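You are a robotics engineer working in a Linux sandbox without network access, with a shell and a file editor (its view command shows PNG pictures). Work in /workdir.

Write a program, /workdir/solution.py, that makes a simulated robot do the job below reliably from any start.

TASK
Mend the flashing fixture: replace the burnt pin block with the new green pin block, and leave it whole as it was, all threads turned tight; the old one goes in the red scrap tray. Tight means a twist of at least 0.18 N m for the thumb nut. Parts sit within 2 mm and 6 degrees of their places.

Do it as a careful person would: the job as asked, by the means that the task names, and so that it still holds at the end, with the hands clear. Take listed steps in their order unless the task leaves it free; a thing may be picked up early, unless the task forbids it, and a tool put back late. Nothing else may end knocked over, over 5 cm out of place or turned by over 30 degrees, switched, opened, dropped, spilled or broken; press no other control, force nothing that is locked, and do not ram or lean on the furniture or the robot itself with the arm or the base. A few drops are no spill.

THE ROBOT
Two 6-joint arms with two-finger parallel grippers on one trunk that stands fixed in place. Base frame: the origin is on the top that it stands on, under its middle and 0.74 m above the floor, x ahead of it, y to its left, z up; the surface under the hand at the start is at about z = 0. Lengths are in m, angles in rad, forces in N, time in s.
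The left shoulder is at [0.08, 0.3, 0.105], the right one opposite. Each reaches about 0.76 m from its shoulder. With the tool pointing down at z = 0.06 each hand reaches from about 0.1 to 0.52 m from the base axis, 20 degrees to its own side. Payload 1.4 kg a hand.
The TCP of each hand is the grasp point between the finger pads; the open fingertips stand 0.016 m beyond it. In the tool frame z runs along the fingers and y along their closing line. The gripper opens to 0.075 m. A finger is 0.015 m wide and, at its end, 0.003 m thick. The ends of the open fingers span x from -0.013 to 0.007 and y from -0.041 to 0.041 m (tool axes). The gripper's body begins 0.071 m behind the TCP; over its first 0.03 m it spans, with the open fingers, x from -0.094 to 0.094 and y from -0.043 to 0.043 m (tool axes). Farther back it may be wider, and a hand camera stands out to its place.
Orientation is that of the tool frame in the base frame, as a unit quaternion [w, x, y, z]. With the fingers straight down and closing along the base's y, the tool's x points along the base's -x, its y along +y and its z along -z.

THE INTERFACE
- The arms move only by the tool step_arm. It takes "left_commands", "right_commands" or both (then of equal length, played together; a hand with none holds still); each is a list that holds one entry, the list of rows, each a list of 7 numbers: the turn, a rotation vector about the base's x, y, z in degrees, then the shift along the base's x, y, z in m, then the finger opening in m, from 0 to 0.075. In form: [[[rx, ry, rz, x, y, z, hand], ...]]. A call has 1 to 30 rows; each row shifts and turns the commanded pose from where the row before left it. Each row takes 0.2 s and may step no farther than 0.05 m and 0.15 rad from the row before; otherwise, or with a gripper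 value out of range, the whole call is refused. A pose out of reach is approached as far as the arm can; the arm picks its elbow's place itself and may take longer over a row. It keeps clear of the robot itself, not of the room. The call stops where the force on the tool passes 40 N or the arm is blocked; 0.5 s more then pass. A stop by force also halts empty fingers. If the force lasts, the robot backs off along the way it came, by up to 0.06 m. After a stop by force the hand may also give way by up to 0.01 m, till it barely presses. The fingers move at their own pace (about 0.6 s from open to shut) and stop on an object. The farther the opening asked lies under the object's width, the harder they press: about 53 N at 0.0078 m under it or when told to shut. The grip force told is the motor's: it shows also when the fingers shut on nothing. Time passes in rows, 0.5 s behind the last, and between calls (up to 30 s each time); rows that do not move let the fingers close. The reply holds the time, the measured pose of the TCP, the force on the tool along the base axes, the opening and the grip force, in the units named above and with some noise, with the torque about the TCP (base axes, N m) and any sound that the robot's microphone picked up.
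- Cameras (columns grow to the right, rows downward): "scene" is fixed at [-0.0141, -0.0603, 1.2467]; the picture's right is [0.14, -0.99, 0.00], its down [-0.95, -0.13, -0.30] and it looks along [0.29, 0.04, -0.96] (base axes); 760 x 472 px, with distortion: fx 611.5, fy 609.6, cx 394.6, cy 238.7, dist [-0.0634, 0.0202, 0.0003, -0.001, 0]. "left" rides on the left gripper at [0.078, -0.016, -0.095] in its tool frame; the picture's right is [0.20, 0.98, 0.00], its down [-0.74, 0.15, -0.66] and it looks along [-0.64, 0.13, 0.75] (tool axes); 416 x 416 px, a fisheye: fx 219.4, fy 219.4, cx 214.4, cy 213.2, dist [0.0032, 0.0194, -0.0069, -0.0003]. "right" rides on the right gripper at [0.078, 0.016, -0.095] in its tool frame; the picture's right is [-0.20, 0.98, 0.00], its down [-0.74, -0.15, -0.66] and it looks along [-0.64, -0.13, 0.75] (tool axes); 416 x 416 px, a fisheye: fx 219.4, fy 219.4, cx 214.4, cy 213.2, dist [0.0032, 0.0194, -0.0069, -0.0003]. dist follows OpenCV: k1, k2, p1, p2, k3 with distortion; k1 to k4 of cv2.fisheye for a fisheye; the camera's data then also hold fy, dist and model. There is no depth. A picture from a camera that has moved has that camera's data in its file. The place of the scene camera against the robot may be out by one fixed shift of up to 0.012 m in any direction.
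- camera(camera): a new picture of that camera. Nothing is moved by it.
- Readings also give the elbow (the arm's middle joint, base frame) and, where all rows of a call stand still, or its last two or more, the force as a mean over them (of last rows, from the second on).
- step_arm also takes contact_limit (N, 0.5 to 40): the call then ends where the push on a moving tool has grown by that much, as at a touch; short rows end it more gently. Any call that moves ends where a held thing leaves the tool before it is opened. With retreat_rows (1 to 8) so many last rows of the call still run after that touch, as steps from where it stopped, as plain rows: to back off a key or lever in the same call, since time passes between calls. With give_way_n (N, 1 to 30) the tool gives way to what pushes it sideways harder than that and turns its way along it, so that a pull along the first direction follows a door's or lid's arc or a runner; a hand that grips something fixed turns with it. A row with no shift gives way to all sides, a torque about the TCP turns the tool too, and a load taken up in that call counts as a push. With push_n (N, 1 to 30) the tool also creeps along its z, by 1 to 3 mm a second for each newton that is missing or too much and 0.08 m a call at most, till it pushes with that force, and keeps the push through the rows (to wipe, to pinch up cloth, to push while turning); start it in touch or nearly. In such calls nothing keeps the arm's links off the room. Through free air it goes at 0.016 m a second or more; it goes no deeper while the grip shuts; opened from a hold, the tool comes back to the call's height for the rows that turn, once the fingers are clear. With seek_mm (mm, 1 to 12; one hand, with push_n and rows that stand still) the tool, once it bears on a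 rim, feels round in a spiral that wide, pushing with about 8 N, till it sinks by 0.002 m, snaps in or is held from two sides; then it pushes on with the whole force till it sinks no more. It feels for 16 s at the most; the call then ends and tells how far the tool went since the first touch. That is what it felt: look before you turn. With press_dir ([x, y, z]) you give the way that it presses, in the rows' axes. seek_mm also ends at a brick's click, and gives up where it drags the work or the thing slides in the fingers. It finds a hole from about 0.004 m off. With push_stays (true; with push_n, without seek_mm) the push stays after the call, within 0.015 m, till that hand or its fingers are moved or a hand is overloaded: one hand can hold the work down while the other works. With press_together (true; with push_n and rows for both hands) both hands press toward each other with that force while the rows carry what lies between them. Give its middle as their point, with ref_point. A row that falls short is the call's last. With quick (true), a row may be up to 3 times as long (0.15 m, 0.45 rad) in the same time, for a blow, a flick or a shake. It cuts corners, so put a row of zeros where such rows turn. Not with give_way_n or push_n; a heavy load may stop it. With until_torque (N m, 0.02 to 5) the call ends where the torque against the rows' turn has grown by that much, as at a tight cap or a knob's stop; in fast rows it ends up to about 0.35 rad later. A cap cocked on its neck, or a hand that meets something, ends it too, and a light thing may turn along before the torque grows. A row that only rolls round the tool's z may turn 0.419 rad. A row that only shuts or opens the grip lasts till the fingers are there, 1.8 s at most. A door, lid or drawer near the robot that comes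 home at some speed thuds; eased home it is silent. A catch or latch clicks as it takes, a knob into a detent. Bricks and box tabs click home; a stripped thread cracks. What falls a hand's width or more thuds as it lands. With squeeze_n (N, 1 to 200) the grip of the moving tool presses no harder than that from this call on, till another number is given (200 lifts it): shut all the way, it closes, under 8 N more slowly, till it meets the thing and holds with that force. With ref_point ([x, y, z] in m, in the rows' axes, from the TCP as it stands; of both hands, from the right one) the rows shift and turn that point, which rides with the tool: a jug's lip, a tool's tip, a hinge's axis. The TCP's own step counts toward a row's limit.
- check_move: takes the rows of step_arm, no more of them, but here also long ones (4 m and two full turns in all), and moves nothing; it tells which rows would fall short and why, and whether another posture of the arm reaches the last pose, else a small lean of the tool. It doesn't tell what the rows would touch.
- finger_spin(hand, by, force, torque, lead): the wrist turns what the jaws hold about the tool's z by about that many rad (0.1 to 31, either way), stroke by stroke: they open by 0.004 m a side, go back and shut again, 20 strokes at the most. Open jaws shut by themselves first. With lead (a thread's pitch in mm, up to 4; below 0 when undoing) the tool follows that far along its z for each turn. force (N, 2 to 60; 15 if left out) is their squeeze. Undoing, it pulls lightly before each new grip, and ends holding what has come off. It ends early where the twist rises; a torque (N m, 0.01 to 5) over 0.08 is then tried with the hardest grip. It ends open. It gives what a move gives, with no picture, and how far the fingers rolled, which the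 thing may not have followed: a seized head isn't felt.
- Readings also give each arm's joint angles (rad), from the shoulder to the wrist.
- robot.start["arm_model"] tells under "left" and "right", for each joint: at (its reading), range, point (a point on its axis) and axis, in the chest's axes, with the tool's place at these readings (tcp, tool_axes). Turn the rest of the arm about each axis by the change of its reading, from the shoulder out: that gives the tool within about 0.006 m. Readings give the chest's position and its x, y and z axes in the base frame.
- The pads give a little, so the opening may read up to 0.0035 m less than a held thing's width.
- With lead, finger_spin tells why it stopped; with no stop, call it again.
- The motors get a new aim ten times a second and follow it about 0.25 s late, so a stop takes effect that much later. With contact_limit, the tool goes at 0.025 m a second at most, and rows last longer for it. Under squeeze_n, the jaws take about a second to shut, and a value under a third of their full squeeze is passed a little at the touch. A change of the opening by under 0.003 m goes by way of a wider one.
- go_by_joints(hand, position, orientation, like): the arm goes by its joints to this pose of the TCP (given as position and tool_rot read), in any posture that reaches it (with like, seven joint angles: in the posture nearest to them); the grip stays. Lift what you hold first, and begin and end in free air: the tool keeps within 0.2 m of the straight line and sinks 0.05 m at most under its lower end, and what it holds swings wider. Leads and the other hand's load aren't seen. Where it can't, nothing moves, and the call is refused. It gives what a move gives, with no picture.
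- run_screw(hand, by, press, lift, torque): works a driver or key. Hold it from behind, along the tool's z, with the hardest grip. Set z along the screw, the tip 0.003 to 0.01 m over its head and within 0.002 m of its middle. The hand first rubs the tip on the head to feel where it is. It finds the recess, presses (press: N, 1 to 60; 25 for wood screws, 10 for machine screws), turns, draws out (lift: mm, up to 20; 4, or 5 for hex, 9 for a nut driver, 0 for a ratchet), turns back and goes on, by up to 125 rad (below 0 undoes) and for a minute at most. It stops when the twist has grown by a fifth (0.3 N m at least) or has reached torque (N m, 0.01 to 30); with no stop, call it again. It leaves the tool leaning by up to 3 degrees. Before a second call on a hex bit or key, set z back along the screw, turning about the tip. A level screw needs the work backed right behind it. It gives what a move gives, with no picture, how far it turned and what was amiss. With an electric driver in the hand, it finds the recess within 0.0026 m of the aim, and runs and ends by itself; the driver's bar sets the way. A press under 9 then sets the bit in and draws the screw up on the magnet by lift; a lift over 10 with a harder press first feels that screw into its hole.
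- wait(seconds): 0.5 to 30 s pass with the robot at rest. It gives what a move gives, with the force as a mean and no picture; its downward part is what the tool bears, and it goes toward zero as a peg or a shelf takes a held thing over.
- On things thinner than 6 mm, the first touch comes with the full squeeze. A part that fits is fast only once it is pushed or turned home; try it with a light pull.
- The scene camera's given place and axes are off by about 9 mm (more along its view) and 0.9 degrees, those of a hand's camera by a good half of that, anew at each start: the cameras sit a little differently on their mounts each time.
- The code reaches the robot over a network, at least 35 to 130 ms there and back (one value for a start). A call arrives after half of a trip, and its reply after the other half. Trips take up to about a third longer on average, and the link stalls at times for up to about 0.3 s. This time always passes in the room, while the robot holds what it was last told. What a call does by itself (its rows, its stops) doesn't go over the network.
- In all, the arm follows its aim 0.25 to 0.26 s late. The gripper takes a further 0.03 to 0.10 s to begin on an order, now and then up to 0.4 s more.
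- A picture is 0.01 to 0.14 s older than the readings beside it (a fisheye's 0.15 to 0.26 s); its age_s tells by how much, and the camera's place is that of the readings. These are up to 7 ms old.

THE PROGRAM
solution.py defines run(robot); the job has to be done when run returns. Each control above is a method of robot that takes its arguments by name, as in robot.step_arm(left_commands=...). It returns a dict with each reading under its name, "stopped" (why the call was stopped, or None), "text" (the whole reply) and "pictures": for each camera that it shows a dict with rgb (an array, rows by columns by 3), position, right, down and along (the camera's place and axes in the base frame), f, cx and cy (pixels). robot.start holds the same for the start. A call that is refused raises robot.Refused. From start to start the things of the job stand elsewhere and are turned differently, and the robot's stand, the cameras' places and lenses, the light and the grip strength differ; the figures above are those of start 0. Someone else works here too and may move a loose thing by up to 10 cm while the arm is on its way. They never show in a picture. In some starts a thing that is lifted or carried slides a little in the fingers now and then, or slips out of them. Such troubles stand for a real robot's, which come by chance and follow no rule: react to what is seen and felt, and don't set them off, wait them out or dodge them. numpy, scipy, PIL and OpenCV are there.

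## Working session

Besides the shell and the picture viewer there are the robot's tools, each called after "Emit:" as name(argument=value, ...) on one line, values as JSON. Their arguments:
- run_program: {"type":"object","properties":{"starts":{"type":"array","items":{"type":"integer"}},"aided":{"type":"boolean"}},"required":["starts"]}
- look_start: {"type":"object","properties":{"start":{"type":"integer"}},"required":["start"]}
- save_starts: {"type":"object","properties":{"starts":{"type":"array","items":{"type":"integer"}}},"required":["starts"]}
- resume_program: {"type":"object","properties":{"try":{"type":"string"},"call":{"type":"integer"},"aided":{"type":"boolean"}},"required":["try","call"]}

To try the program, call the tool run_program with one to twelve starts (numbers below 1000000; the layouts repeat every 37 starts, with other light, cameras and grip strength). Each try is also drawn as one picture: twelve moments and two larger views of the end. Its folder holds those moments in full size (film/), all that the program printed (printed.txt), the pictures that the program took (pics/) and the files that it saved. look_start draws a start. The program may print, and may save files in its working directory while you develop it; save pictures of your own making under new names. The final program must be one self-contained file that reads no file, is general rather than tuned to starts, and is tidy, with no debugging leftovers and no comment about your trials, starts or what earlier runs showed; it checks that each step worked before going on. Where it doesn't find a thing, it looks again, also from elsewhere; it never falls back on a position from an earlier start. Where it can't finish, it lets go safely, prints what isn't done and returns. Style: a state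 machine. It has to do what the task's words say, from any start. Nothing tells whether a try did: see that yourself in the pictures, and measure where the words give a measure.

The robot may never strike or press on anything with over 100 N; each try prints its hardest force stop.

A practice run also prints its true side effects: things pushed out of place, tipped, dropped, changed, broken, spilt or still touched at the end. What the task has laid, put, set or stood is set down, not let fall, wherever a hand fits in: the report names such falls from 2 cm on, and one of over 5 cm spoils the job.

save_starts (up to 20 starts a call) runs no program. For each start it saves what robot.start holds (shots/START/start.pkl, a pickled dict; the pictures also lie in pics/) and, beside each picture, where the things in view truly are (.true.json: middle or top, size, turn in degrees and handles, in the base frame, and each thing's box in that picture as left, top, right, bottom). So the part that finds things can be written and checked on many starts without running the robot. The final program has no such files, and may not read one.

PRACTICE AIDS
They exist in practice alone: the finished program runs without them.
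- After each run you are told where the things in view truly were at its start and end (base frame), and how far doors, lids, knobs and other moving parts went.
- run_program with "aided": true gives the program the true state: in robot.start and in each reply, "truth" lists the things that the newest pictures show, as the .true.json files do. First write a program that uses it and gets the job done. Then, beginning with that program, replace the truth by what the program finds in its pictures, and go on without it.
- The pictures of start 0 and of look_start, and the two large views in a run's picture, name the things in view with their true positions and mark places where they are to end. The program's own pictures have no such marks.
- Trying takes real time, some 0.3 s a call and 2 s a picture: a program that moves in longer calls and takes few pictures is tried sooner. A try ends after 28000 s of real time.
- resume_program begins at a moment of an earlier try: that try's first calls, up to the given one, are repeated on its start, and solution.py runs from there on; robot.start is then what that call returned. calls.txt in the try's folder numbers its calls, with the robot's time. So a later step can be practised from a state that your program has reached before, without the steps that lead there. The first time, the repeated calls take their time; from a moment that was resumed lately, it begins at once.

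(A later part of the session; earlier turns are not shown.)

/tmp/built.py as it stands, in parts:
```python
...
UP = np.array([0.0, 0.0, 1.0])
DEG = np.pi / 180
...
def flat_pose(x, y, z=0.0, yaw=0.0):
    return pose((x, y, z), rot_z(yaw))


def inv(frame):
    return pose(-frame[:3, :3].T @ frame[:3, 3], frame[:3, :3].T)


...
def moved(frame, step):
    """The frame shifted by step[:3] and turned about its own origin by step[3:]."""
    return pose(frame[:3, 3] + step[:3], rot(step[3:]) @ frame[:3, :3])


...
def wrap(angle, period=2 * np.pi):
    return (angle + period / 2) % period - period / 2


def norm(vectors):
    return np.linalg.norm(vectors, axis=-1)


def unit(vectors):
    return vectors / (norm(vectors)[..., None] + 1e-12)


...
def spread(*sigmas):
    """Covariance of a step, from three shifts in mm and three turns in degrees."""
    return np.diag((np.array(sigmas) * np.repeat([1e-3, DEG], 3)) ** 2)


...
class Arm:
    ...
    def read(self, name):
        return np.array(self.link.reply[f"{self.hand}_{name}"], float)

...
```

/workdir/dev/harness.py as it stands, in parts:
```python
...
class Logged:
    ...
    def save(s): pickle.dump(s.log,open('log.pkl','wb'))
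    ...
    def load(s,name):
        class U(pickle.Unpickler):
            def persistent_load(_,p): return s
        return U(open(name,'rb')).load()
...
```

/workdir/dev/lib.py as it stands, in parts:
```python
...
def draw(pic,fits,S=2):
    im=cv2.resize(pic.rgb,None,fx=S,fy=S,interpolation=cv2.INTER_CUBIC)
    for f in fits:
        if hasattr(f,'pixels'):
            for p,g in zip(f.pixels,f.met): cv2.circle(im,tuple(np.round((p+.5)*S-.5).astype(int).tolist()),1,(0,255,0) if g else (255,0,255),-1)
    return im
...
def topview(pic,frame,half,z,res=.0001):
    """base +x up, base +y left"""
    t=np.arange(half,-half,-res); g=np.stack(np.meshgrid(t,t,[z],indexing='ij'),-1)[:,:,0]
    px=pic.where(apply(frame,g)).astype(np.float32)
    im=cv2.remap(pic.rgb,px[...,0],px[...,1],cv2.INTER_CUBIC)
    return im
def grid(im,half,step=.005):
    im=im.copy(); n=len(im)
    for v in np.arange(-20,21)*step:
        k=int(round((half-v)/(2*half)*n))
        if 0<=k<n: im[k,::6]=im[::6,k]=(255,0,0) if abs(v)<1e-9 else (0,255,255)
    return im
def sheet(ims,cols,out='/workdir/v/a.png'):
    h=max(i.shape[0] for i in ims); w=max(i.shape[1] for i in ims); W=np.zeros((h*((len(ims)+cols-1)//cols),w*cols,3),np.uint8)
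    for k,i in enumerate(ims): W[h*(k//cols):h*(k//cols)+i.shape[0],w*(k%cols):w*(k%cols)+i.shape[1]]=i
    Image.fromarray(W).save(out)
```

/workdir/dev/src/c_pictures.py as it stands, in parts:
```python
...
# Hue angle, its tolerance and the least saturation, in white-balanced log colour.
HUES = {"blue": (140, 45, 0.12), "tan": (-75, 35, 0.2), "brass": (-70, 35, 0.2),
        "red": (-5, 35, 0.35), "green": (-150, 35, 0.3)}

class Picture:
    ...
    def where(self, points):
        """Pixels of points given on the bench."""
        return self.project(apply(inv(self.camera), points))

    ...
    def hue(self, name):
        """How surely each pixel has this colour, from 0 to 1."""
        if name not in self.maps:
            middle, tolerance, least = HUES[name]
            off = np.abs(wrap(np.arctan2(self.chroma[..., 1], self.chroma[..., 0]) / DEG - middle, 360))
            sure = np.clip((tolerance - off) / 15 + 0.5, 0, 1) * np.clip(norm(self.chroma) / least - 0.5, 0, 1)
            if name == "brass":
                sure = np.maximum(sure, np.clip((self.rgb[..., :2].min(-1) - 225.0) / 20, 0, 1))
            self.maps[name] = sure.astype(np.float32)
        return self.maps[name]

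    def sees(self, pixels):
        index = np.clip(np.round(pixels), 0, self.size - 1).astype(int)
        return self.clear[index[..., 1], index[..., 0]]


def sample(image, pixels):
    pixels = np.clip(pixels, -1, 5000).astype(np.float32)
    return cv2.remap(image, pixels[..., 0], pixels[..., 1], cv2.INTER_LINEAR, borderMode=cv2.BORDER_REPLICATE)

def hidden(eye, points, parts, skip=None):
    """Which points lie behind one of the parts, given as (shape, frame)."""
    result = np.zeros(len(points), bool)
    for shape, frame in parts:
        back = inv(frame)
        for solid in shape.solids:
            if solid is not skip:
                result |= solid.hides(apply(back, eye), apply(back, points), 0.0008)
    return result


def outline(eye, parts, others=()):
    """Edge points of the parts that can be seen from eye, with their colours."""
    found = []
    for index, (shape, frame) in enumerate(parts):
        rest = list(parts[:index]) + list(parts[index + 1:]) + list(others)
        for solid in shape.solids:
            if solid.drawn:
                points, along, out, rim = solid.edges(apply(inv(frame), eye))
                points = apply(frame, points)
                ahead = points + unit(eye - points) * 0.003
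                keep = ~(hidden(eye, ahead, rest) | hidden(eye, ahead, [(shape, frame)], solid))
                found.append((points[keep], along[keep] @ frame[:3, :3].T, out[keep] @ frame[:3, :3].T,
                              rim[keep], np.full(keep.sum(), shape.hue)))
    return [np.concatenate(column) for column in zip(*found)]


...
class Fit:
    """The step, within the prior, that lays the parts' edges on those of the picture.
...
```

View /workdir/runs/012_start1/film.png

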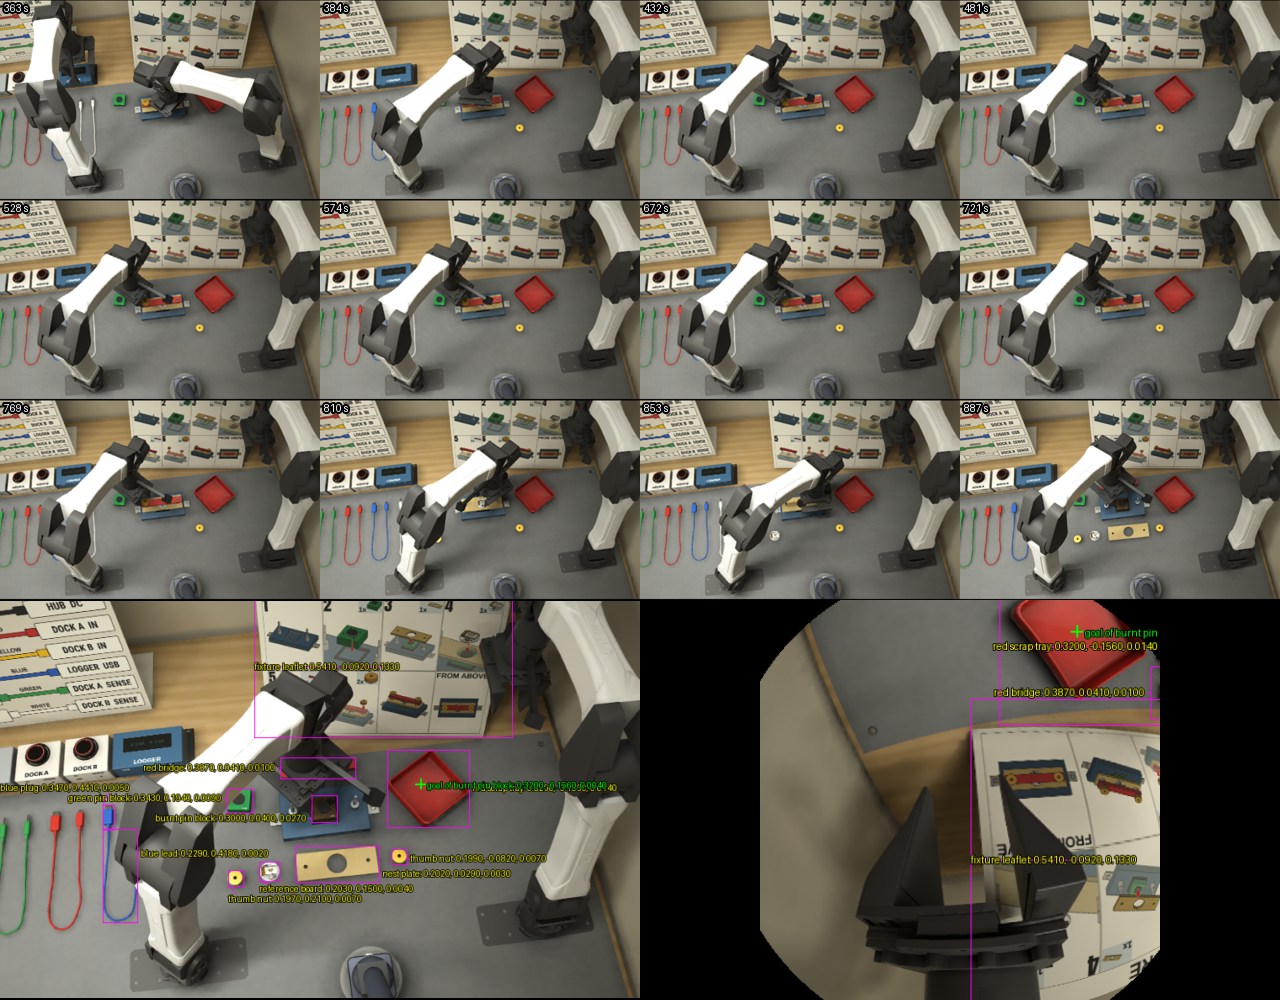

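```bash
cd /workdir/dev; cp -r src old/src_v1; cat > src/b_shapes.py <<'EOF'
# ---------------------------------------------------------------- shapes

class Box:
    """An upright box in a part's frame. Its edges are looked for only if it has a hue."""

    def __init__(self, hue, half, z0, z1, at=(0, 0), bevel=0.0):
        self.hue, self.bevel = hue, bevel
        self.lo = np.array([at[0] - half[0], at[1] - half[1], z0])
        self.hi = np.array([at[0] + half[0], at[1] + half[1], z1])
        axes, rows = np.eye(3), []
        for k in range(3):
            i, j = (k + 1) % 3, (k + 2) % 3
            count = max(2, round((self.hi[k] - self.lo[k]) / 0.002))
            for si, sj in ((-1, -1), (-1, 1), (1, -1), (1, 1)):
                corner = np.where(axes[i] * si + axes[j] * sj > 0, self.hi, self.lo)
                for t in np.arange(1, count) / count:
                    point = corner + axes[k] * t * (self.hi[k] - self.lo[k])
                    rows.append((point, axes[k], axes[i] * si, axes[j] * sj))
        self.samples = [np.array(column) for column in zip(*rows)]

    def edges(self, eye):
        return facing_edges(eye, *self.samples, self.bevel)

    def hides(self, eye, points, grow):
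        way = points - eye
        way[np.abs(way) < 1e-9] = 1e-9
        a, b = (self.lo - grow - eye) / way, (self.hi + grow - eye) / way
        enter, leave = np.minimum(a, b).max(1), np.maximum(a, b).min(1)
        return (enter < leave) & (enter < 1) & (leave > 0)

    def distance(self, points):
        return norm(np.maximum(np.maximum(self.lo - points, points - self.hi), 0))


class Cylinder:
    """An upright cylinder in a part's frame."""

    def __init__(self, hue, radius, z0, z1, at=(0, 0)):
        self.hue, self.radius, self.z0, self.z1 = hue, radius, z0, z1
        self.at = np.array([at[0], at[1], 0.0])
        out = circle(max(12, int(2 * np.pi * radius / 0.0015)))
        ring, ups = self.at + out * radius, np.tile(UP, (len(out), 1))
        out = np.vstack([out, out])
        self.samples = [np.vstack([ring + UP * z1, ring + UP * z0]), np.cross(UP, out), out,
                        np.vstack([ups, -ups])]

    def edges(self, eye):
        found = [facing_edges(eye, *self.samples, 0.0)]
        side = (eye - self.at)[:2]
        heights = np.arange(self.z0 + 0.001, self.z1 - 0.0005, 0.002)
        if norm(side) > 2 * self.radius:
            for sign in (-1, 1):
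                angle = np.arctan2(side[1], side[0]) + sign * np.arccos(self.radius / norm(side))
                out = np.tile([np.cos(angle), np.sin(angle), 0], (len(heights), 1))
                found.append((self.at + out * self.radius + np.outer(heights, UP),
                              np.tile(UP, (len(heights), 1)), out, np.ones(len(heights), bool)))
        return [np.concatenate(column) for column in zip(*found)]

    def hides(self, eye, points, grow):
        way, eye = points - eye, eye - self.at
        way[np.abs(way) < 1e-9] = 1e-9
        a, b = (self.z0 - grow - eye[2]) / way[:, 2], (self.z1 + grow - eye[2]) / way[:, 2]
        enter, leave = np.maximum(np.minimum(a, b), 0), np.minimum(np.maximum(a, b), 1)
        nearest = np.clip(-(way[:, :2] @ eye[:2]) / (way[:, :2] ** 2).sum(1), enter, leave)
        return (enter < leave) & (norm(eye[:2] + nearest[:, None] * way[:, :2]) < self.radius + grow)

    def distance(self, points):
        return np.hypot(np.maximum(norm((points - self.at)[:, :2]) - self.radius, 0),
                        np.maximum(np.maximum(self.z0 - points[:, 2], points[:, 2] - self.z1), 0))


def circle(count):
    angles = np.linspace(0, 2 * np.pi, count, endpoint=False)
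    return np.column_stack([np.cos(angles), np.sin(angles), np.zeros(count)])


def facing_edges(eye, points, along, face_a, face_b, bevel):
    """Edge points that face the eye: place, direction, outward normal, whether on the outline."""
    view = unit(eye - points)
    a, b = (view * face_a).sum(1), (view * face_b).sum(1)
    out = unit(np.cross(along, view))
    out *= np.sign((out * (face_a + face_b)).sum(1))[:, None]
    rim = (a > 0) != (b > 0)
    keep = rim | ((a > 0.15) & (b > 0.15))
    points = points + bevel * (np.where(rim[:, None], out, unit(face_a + face_b)) - face_a - face_b)
    return points[keep], along[keep], out[keep], rim[keep]


# Each shape is a list of solids around its own foot; the fixture's long side runs along y.
STUD_Y, STUD_TOP = 0.056, 0.071
BASE = [Box("blue", (0.045, 0.08), 0, 0.018, bevel=0.0015), Box(None, (0.012, 0.102), 0, 0.004),
        *(Cylinder(None, radius, 0.018, top, (0, y))
          for y in (-STUD_Y, STUD_Y) for radius, top in ((0.008, 0.034), (0.003, STUD_TOP)))]
PLATE = [Box("tan", (0.025, 0.072), 0, 0.006)]
BRIDGE = [Box("red", (0.011, 0.07), 0.007, 0.019, bevel=0.0005),
          *(Box(None, (0.011, 0.003), 0, 0.007, (0, y)) for y in (-0.067, 0.067))]
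NUT = [Cylinder("brass", 0.013, 0, 0.014)]
BOARD = [Cylinder("white", 0.0175, 0.0012, 0.0028), Box("dull", (0.0075, 0.014), 0.003, 0.008, (0.0013, 0.0012)),
         Cylinder(None, 0.0045, 0.003, 0.007, (-0.0105, -0.001))]
NEW_BLOCK = [Box("green", (0.021, 0.021), 0, 0.015)]
OLD_BLOCK = [Box("brown", (0.021, 0.021), 0, 0.015)]
TRAY = [Box("red", (0.055, 0.055), 0, 0.028, bevel=0.003)]

# A finger in the tool frame: z, x of its far edge, its thickness. The near edge is straight.
FINGER = np.array([[0.016, -0.0057, 0.0026], [0.0, -0.0202, 0.0055], [-0.012, -0.0312, 0.0077],
                   [-0.025, -0.0429, 0.0132], [-0.05, -0.0655, 0.0237], [-0.06, -0.074, 0.026]])
FINGER_NEAR = 0.0057
FINGER_TIP = 0.016


def finger_edges(z, opening, side):
    """Points at heights z on a finger's outer, near and far edge."""
    far, thick = (np.interp(-z, -FINGER[:, 0], FINGER[:, k]) for k in (1, 2))
    slope = np.clip(0.002 - z, 0, None) * 0.062
    near = np.full(len(z), FINGER_NEAR)
    return [np.column_stack([x, side * (opening / 2 + y), z])
            for x, y in ((near, thick), (near, slope), (far, slope))]


EOF
python - <<'EOF'
s=open('src/c_pictures.py').read()
s=s.replace('''HUES = {"blue": (140, 45, 0.12), "tan": (-75, 35, 0.2), "brass": (-70, 35, 0.2),
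        "red": (-5, 35, 0.35), "green": (-150, 35, 0.3)}''','''HUES = {"blue": (140, 45, 0.12), "tan": (-75, 35, 0.2), "brass": (-70, 35, 0.2),
        "brown": (-60, 40, 0.15), "red": (-5, 35, 0.35), "green": (-150, 35, 0.3)}''')
old=s[s.index("        if name not in self.maps:"):s.index("    def sees(")]
new='''        if name not in self.maps:
            if name == "white":
                least = self.image.min(2)
                sure = (np.clip((least / (cv2.GaussianBlur(least, (0, 0), 15) + 0.02) - 1.05) / 0.25, 0, 1)
                        * np.clip(2 - norm(self.chroma) / 0.15, 0, 1))
            elif name == "dull":
                sure = 1 - self.hue("white")
            else:
                middle, tolerance, least = HUES[name]
                off = np.abs(wrap(np.arctan2(self.chroma[..., 1], self.chroma[..., 0]) / DEG - middle, 360))
                sure = np.clip((tolerance - off) / 15 + 0.5, 0, 1) * np.clip(norm(self.chroma) / least - 0.5, 0, 1)
            if name == "brass":
                sure = np.maximum(sure, np.clip((self.rgb[..., :2].min(-1) - 225.0) / 20, 0, 1))
            self.maps[name] = sure.astype(np.float32)
        return self.maps[name]

'''
s=s.replace(old,new)
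s=s.replace("for solid in shape.solids:\n            if solid is not skip","for solid in shape:\n            if solid is not skip")
s=s.replace("for solid in shape.solids:\n            if solid.drawn:","for solid in shape:\n            if solid.hue:")
s=s.replace("np.full(keep.sum(), shape.hue)","np.full(keep.sum(), solid.hue)")
open('src/c_pictures.py','w').write(s)
EOF
cat > m2.py <<'EOF'
from lib import *
F,P=pickle.load(open('p12.pkl','rb'))
off=F[:3,3]-[.3,.04,0]
SH={'nest plate':(PLATE,.003),'red bridge':(BRIDGE,.0095),'thumb nut':(NUT,.007),'reference board':(BOARD,.004),'burnt pin block':(OLD_BLOCK,.0095),'green pin block':(NEW_BLOCK,.0095),'red scrap tray':(TRAY,.014)}
def things(p):
    t=p.truth; t=t['things'] if isinstance(t,dict) else t
    return [(x['name'],SH[x['name']][0],flat_pose(*(np.array(x['centre'])+off-UP*SH[x['name']][1]),(x['yaw']+90)*DEG)) for x in t if x['name'] in SH and 'centre' in x]
ims=[]
for n in map(int,sys.argv[1:]):
    p=P[n]; p.maps={}; th=[('base',BASE,F)]+things(p); fits=[]; o=[]
    for k,(name,sh,fr) in enumerate(th):
        f=Fit(p,lambda x:inv(p.camera)@moved(fr,x),spread(2,2,1,.5,.5,3),[(sh,fr)],[(s,g) for j,(_,s,g) in enumerate(th) if j!=k]) if 0 else Fit(p,lambda x:inv(p.camera)@moved(fr,x),spread(2,2,1,.5,.5,3),[(sh,np.eye(4))],[(s,inv(fr)@g) for j,(_,s,g) in enumerate(th) if j!=k])
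        if f.count: fits.append(f); o.append(f"{name[-6:]} {f.quality:.2f}/{f.count} {(f.step[:3]*1000).round(1)} {f.step[5]/DEG:.1f}")
    print(n,' | '.join(o)); ims.append(draw(p,fits,2)[:640,60:860])
sheet(ims,2)
EOF
python m2.py 147 177 207 212 239 250
```

```text
147 base 1.00/135 [-0.  -0.  -0.2] -0.1 |  block 1.00/91 [1.  0.7 0.1] 0.3 |  plate 1.00/124 [-0.1 -0.1  0.1] -0.0 |  board 1.00/18 [-0.1  0.2 -0. ] -0.0 | bridge 0.97/130 [ 0.  -1.  -0.2] 0.1 | mb nut 0.51/68 [ 0.  -0.8 -0.3] -0.0 | p tray 0.60/30 [-0.1  0.3 -0.2] 1.5
177 base 0.99/202 [-0.   0.1  0.2] 0.0 |  block 1.00/26 [-0.   0.3  0. ] 0.6 |  plate 1.00/99 [ 0.  -0.  -0.1] 0.1 |  board 1.00/23 [-0.1 -0.5  0. ] -0.0 | bridge 0.99/105 [ 0.  -0.5 -0.1] 0.2 | mb nut 0.62/68 [ 0.1 -0.4 -0.1] -0.0 | p tray 1.00/37 [ 0.3 -1.3  0.6] -0.0
207 base 1.00/180 [-0.1  0.   0. ] 0.1 |  plate 0.99/123 [-0.9  0.   0.1] 0.1 |  board 0.72/50 [-0.2 -1.3  0.2] 0.3 | bridge 0.60/168 [-0.3  0.2  0.2] 0.2 | mb nut 0.78/68 [ 0.3  0.3 -0.4] -0.0 | p tray 0.31/16 [ 0.1 -0.2  0.1] -0.3
212 base 0.81/59 [-0.5  0.1 -0.3] -0.7 |  block 0.98/64 [ 0.9 -0.3  0.2] 0.7 |  plate 1.00/53 [0.2 0.3 0.1] 0.1 |  board 0.69/65 [-1.2  1.1 -0.3] 0.1 | bridge 0.61/74 [-0.2  0.3 -0. ] 0.1 | mb nut 0.61/54 [-0.5 -0.2 -0.3] -0.0
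239 base 0.93/116 [-0.   0.   0.2] -0.1 |  block 1.00/19 [0.2 0.5 0.1] 0.8 |  plate 0.99/147 [-0.5 -0.6 -0.1] -0.0 |  board 0.73/48 [-0.6 -0.7  0. ] 0.1 | bridge 0.64/166 [-0.1  0.2  0.3] 0.1 | mb nut 0.54/57 [ 0.5  0.3 -0.3] -0.0 | p tray 0.99/78 [ 0.3 -1.1  0.6] -0.5
250 base 0.97/207 [ 0.  -0.1 -0. ] 0.0 |  block 1.00/20 [-0.1  0.4  0. ] 0.3 |  plate 1.00/170 [-0.3 -1.1 -0.8] -0.0 |  board 0.86/36 [-0.9 -0.8  0.1] -0.1 | bridge 0.60/130 [-0.4  0.  -0. ] 0.1 |  block 0.87/94 [ 0.1 -0.7  0.1] -0.0 | p tray 0.78/124 [-0.2 -2.2  0.5] -0.7
```

View /workdir/v/a.png

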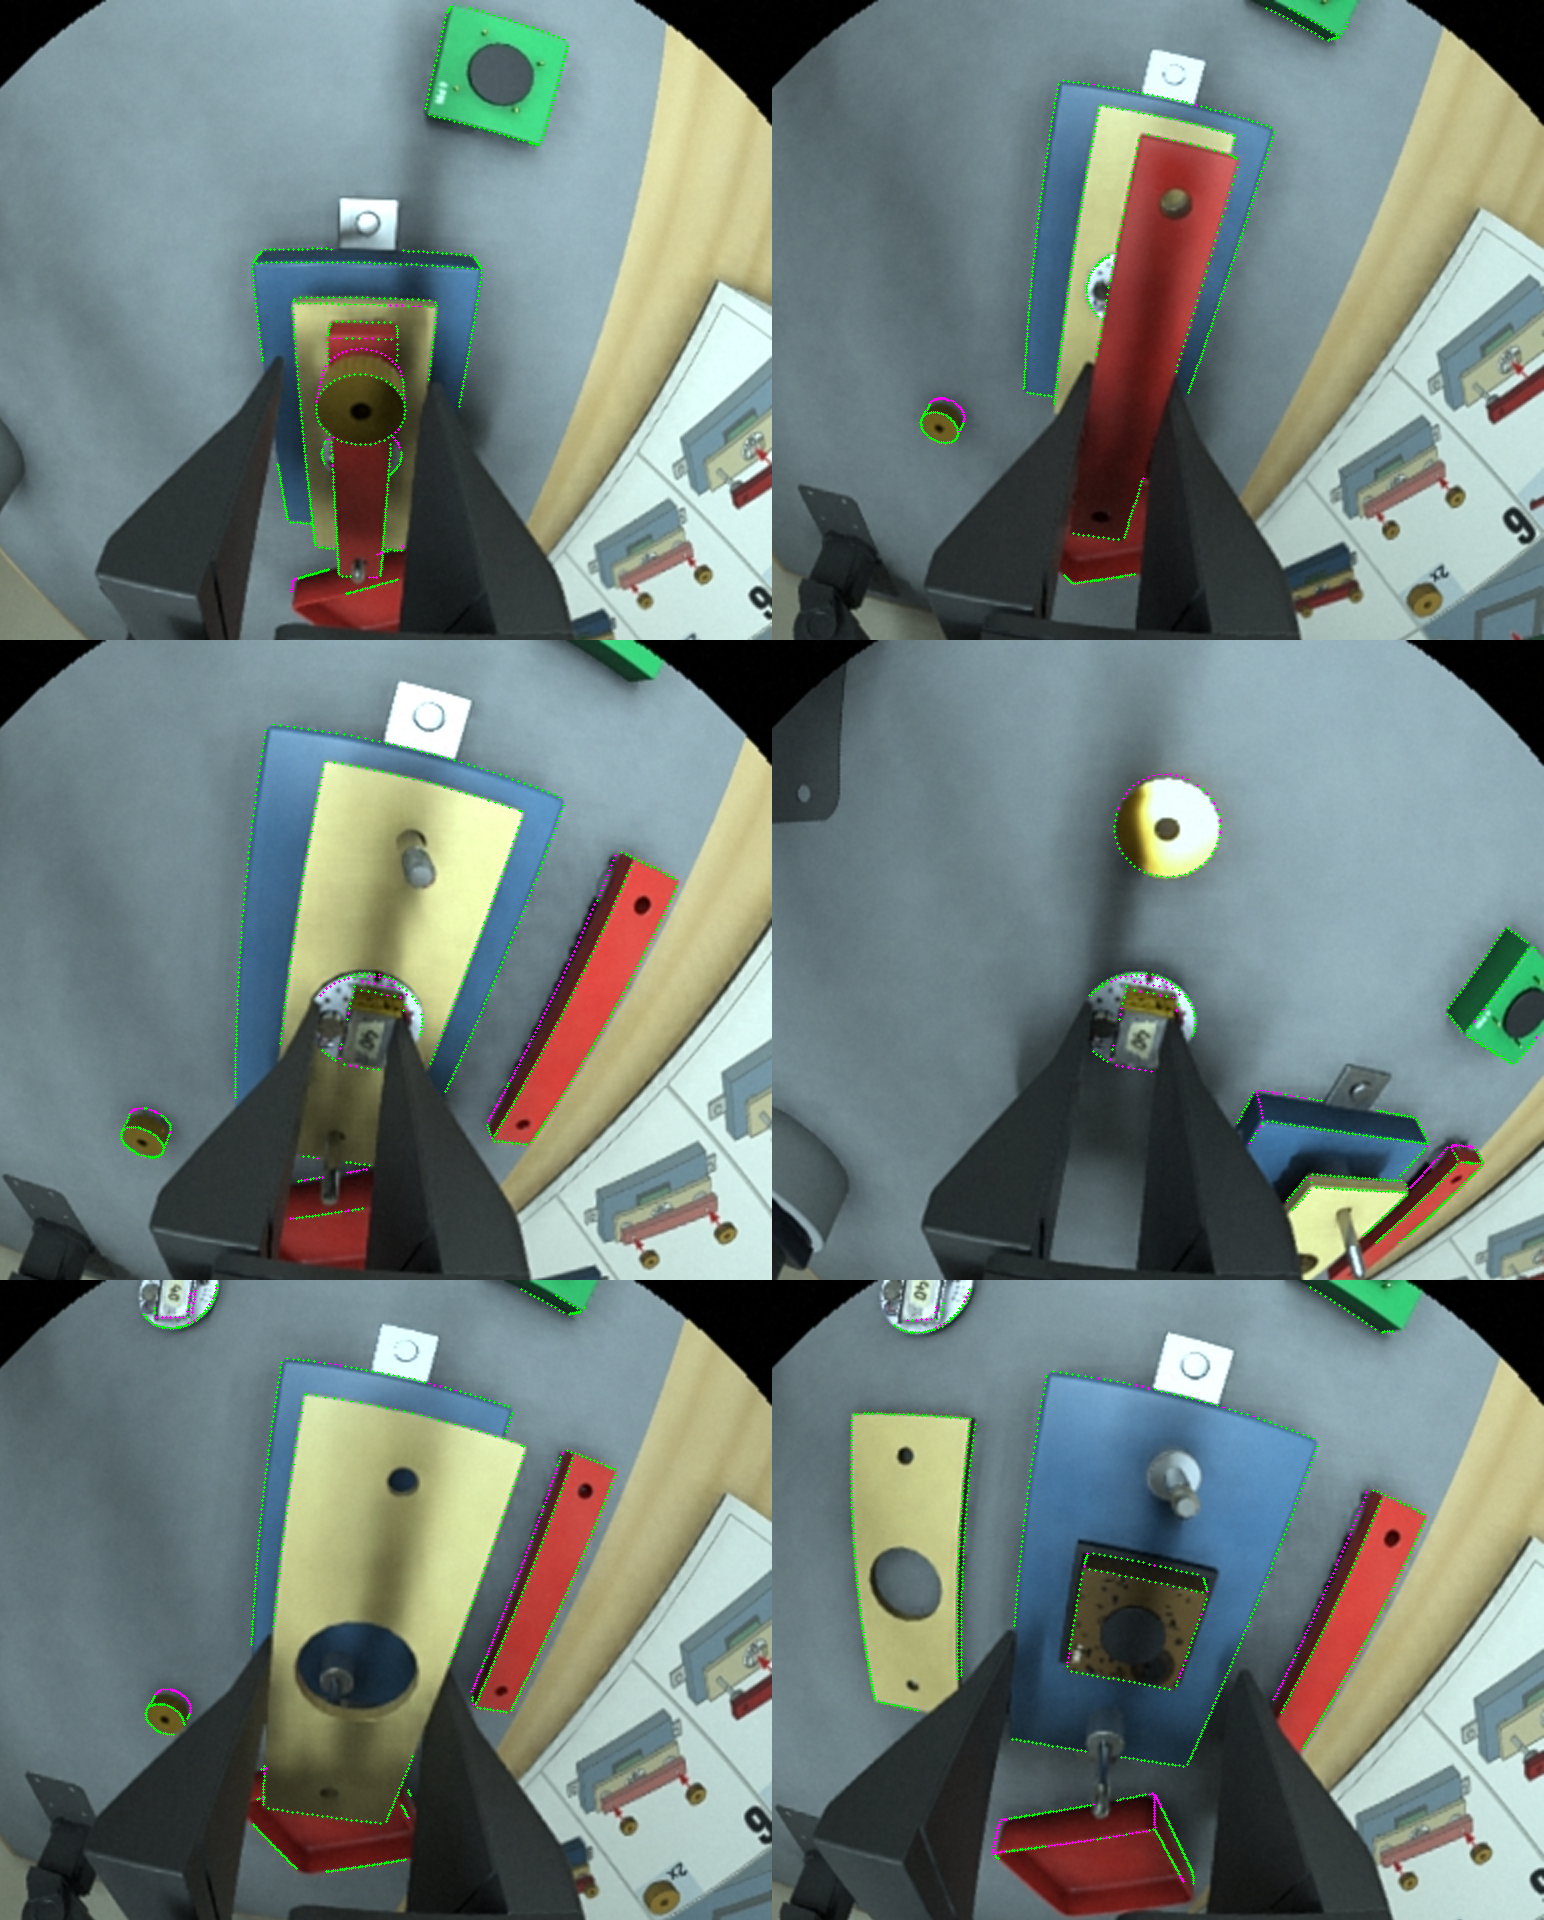

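```bash
cd /workdir/dev; cat > m3.py <<'EOF'
exec(open('m2.py').read().split('ims=[]')[0])
import scipy.optimize as so
def cases(name,least=40):
    out=[]
    for n,p in P.items():
        p.maps={}; th=[('base',BASE,F)]+things(p)
        for k,(nm,sh,fr) in enumerate(th):
            if nm==name and norm(fr[:3,3]-p.camera[:3,3])<.22:
                oth=[(s,inv(fr)@g) for j,(_,s,g) in enumerate(th) if j!=k]
                f=Fit(p,lambda x:inv(p.camera)@moved(fr,x),spread(1,1,.5,.5,.5,1),[(sh,np.eye(4))],oth,reaches=(3,2))
                if f.count>least: out.append((p,fr,oth))
    return out[::max(1,len(out)//14)]
def q(cs,sh):
    fs=[Fit(p,lambda x:inv(p.camera)@moved(fr,x),spread(1,1,.5,.5,.5,1),[(sh,np.eye(4))],oth,reaches=(3,2,2)) for p,fr,oth in cs]
    return round(np.mean([f.met.mean() for f in fs]),3),round(np.mean([f.quality for f in fs]),3),(np.mean([f.step[2] for f in fs])*1000).round(2)
cs=cases('red bridge')
for z in(.007,.008,.009,.010,.011): print('bridge',z,q(cs,[Box('red',(.011,.07),z,.019,bevel=.0005)]))
cs=cases('thumb nut')
for z in(.001,.002,.003,.004,.005): print('nut',z,q(cs,[Cylinder('brass',.013,z,.014)]))
for r in(.0124,.0127,.0133): print('nut r',r,q(cs,[Cylinder('brass',r,.003,.014)]))
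cs=cases('reference board')
for r,a,b in((.0175,.0012,.0028),(.0175,.002,.0028),(.0172,.002,.0028),(.0175,.0015,.002),(.0175,.0025,.0033)): print('disc',r,a,b,q(cs,[Cylinder('white',r,a,b),Box(None,(0.0075, 0.014), 0.003, 0.008, (0.0013, 0.0012)),BOARD[2]]))
ims=[]
for n in(179,189,191,193,200,207,209,212,216,219,252,256):
    p=P[n]; fr=[t for t in things(p) if t[0]=='reference board'][0][2]
    ims.append(grid(topview(p,fr,.02,.008,.0001),.02))
sheet(ims,4)
EOF
python m3.py
```

```text
bridge 0.007 (np.float64(0.896), np.float64(0.875), np.float64(-0.03))
bridge 0.008 (np.float64(0.958), np.float64(0.973), np.float64(-0.06))
bridge 0.009 (np.float64(0.974), np.float64(0.978), np.float64(-0.08))
bridge 0.01 (np.float64(0.974), np.float64(0.978), np.float64(-0.07))
bridge 0.011 (np.float64(0.928), np.float64(0.913), np.float64(-0.08))
nut 0.001 (np.float64(0.69), np.float64(0.639), np.float64(-0.06))
nut 0.002 (np.float64(0.724), np.float64(0.673), np.float64(-0.06))
nut 0.003 (np.float64(0.874), np.float64(0.851), np.float64(-0.04))
nut 0.004 (np.float64(0.905), np.float64(0.894), np.float64(-0.08))
nut 0.005 (np.float64(0.861), np.float64(0.892), np.float64(-0.06))
nut r 0.0124 (np.float64(0.878), np.float64(0.881), np.float64(0.09))
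nut r 0.0127 (np.float64(0.929), np.float64(0.921), np.float64(-0.01))
nut r 0.0133 (np.float64(0.603), np.float64(0.517), np.float64(0.05))
disc 0.0175 0.0012 0.0028 (np.float64(0.855), np.float64(0.976), np.float64(0.05))
disc 0.0175 0.002 0.0028 (np.float64(0.869), np.float64(0.939), np.float64(0.06))
disc 0.0172 0.002 0.0028 (np.float64(0.835), np.float64(0.903), np.float64(0.07))
disc 0.0175 0.0015 0.002 (np.float64(0.867), np.float64(0.929), np.float64(0.11))
disc 0.0175 0.0025 0.0033 (np.float64(0.868), np.float64(0.939), np.float64(0.01))
```

View /workdir/v/a.png

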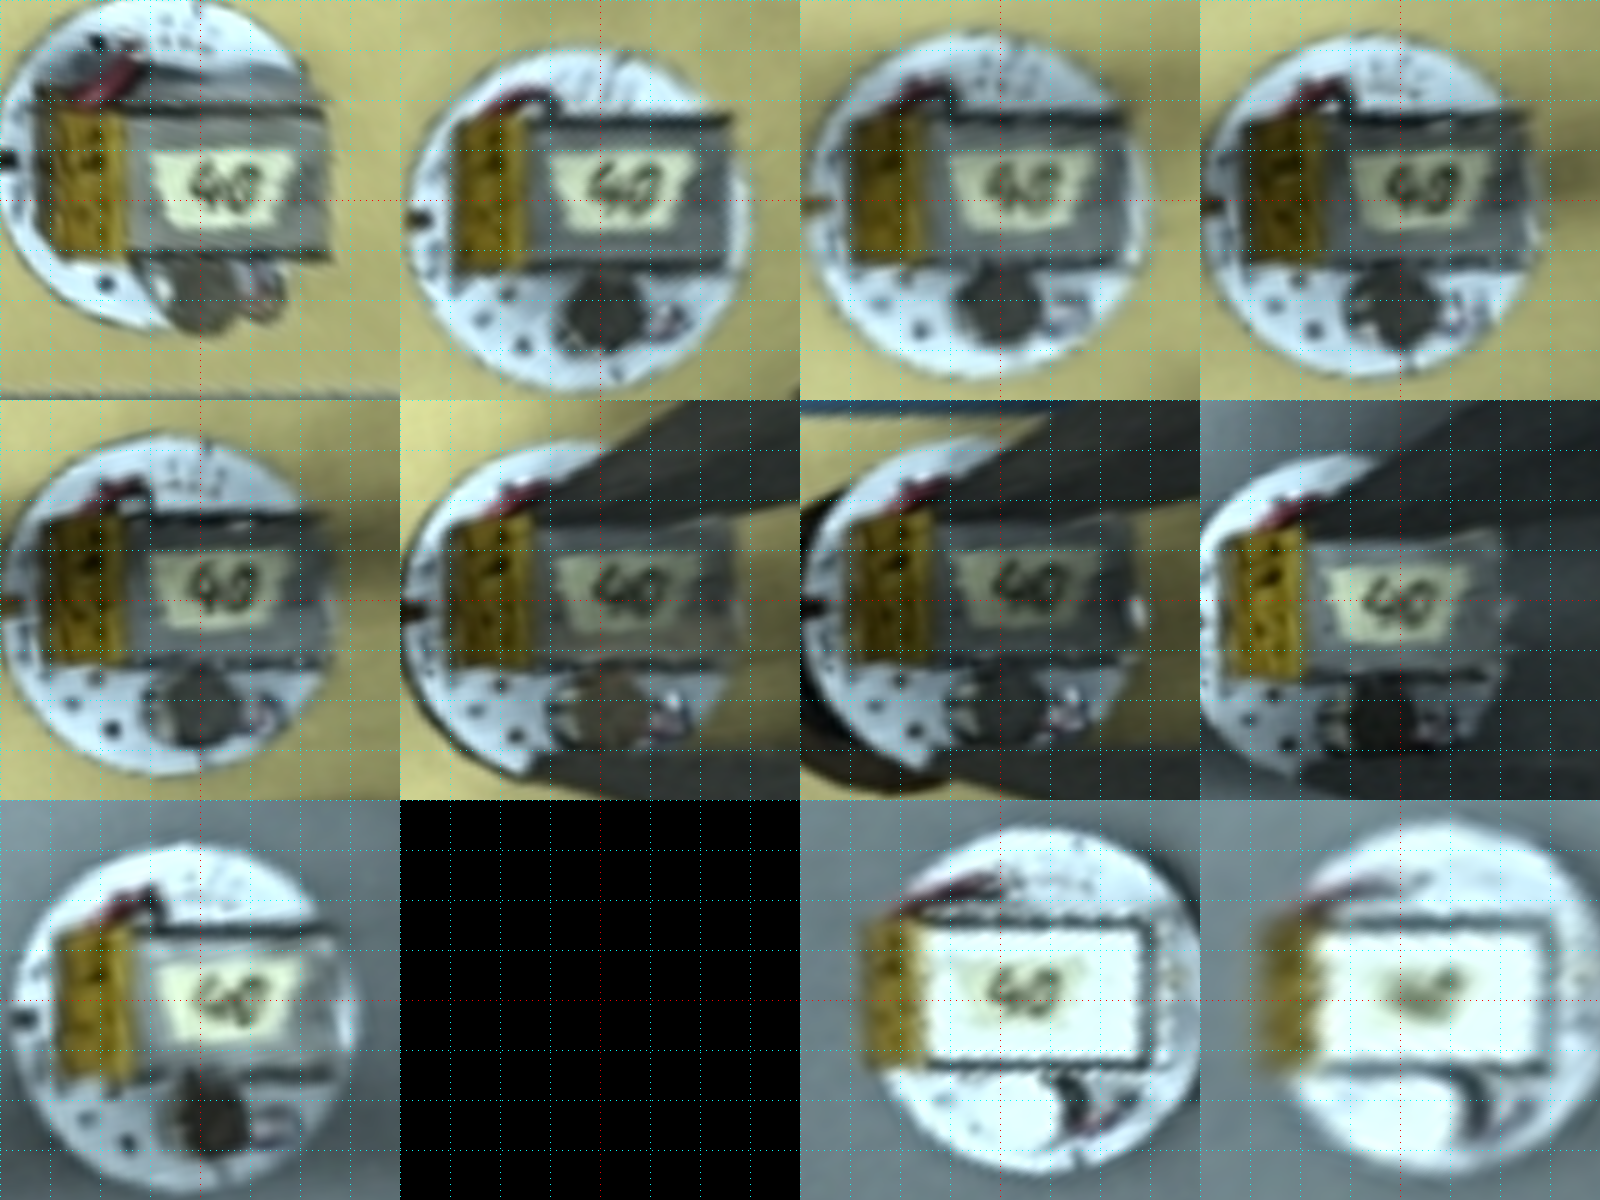

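```bash
cd /workdir; python - <<'EOF'
from PIL import Image
W=Image.new('RGB',(1520,1416))
for k,i in enumerate((11,12,21,14,24,19)):
    W.paste(Image.open(f'shots/{i}/pics/000_scene.png'),(760*(k%2),472*(k//2)))
W.save('v/a.png')
EOF
python - <<'EOF'
import pickle
L=pickle.load(open('/workdir/runs/012_start1/log.pkl','rb'))
for n,k,r in L[::-1]:
    t=r.get('truth') or []; t=t['things'] if isinstance(t,dict) else t
    x=[x for x in t if 'leaflet' in x['name']]
    if x: print(x); break
EOF
```

```text
[{'name': 'fixture leaflet', 'centre': [0.541, -0.092, 0.133], 'size': [0.42, 0.193, 0.265], 'yaw': -98.0, 'tilt': 0, 'foot_top_z': [0.0, 0.265]}]
```

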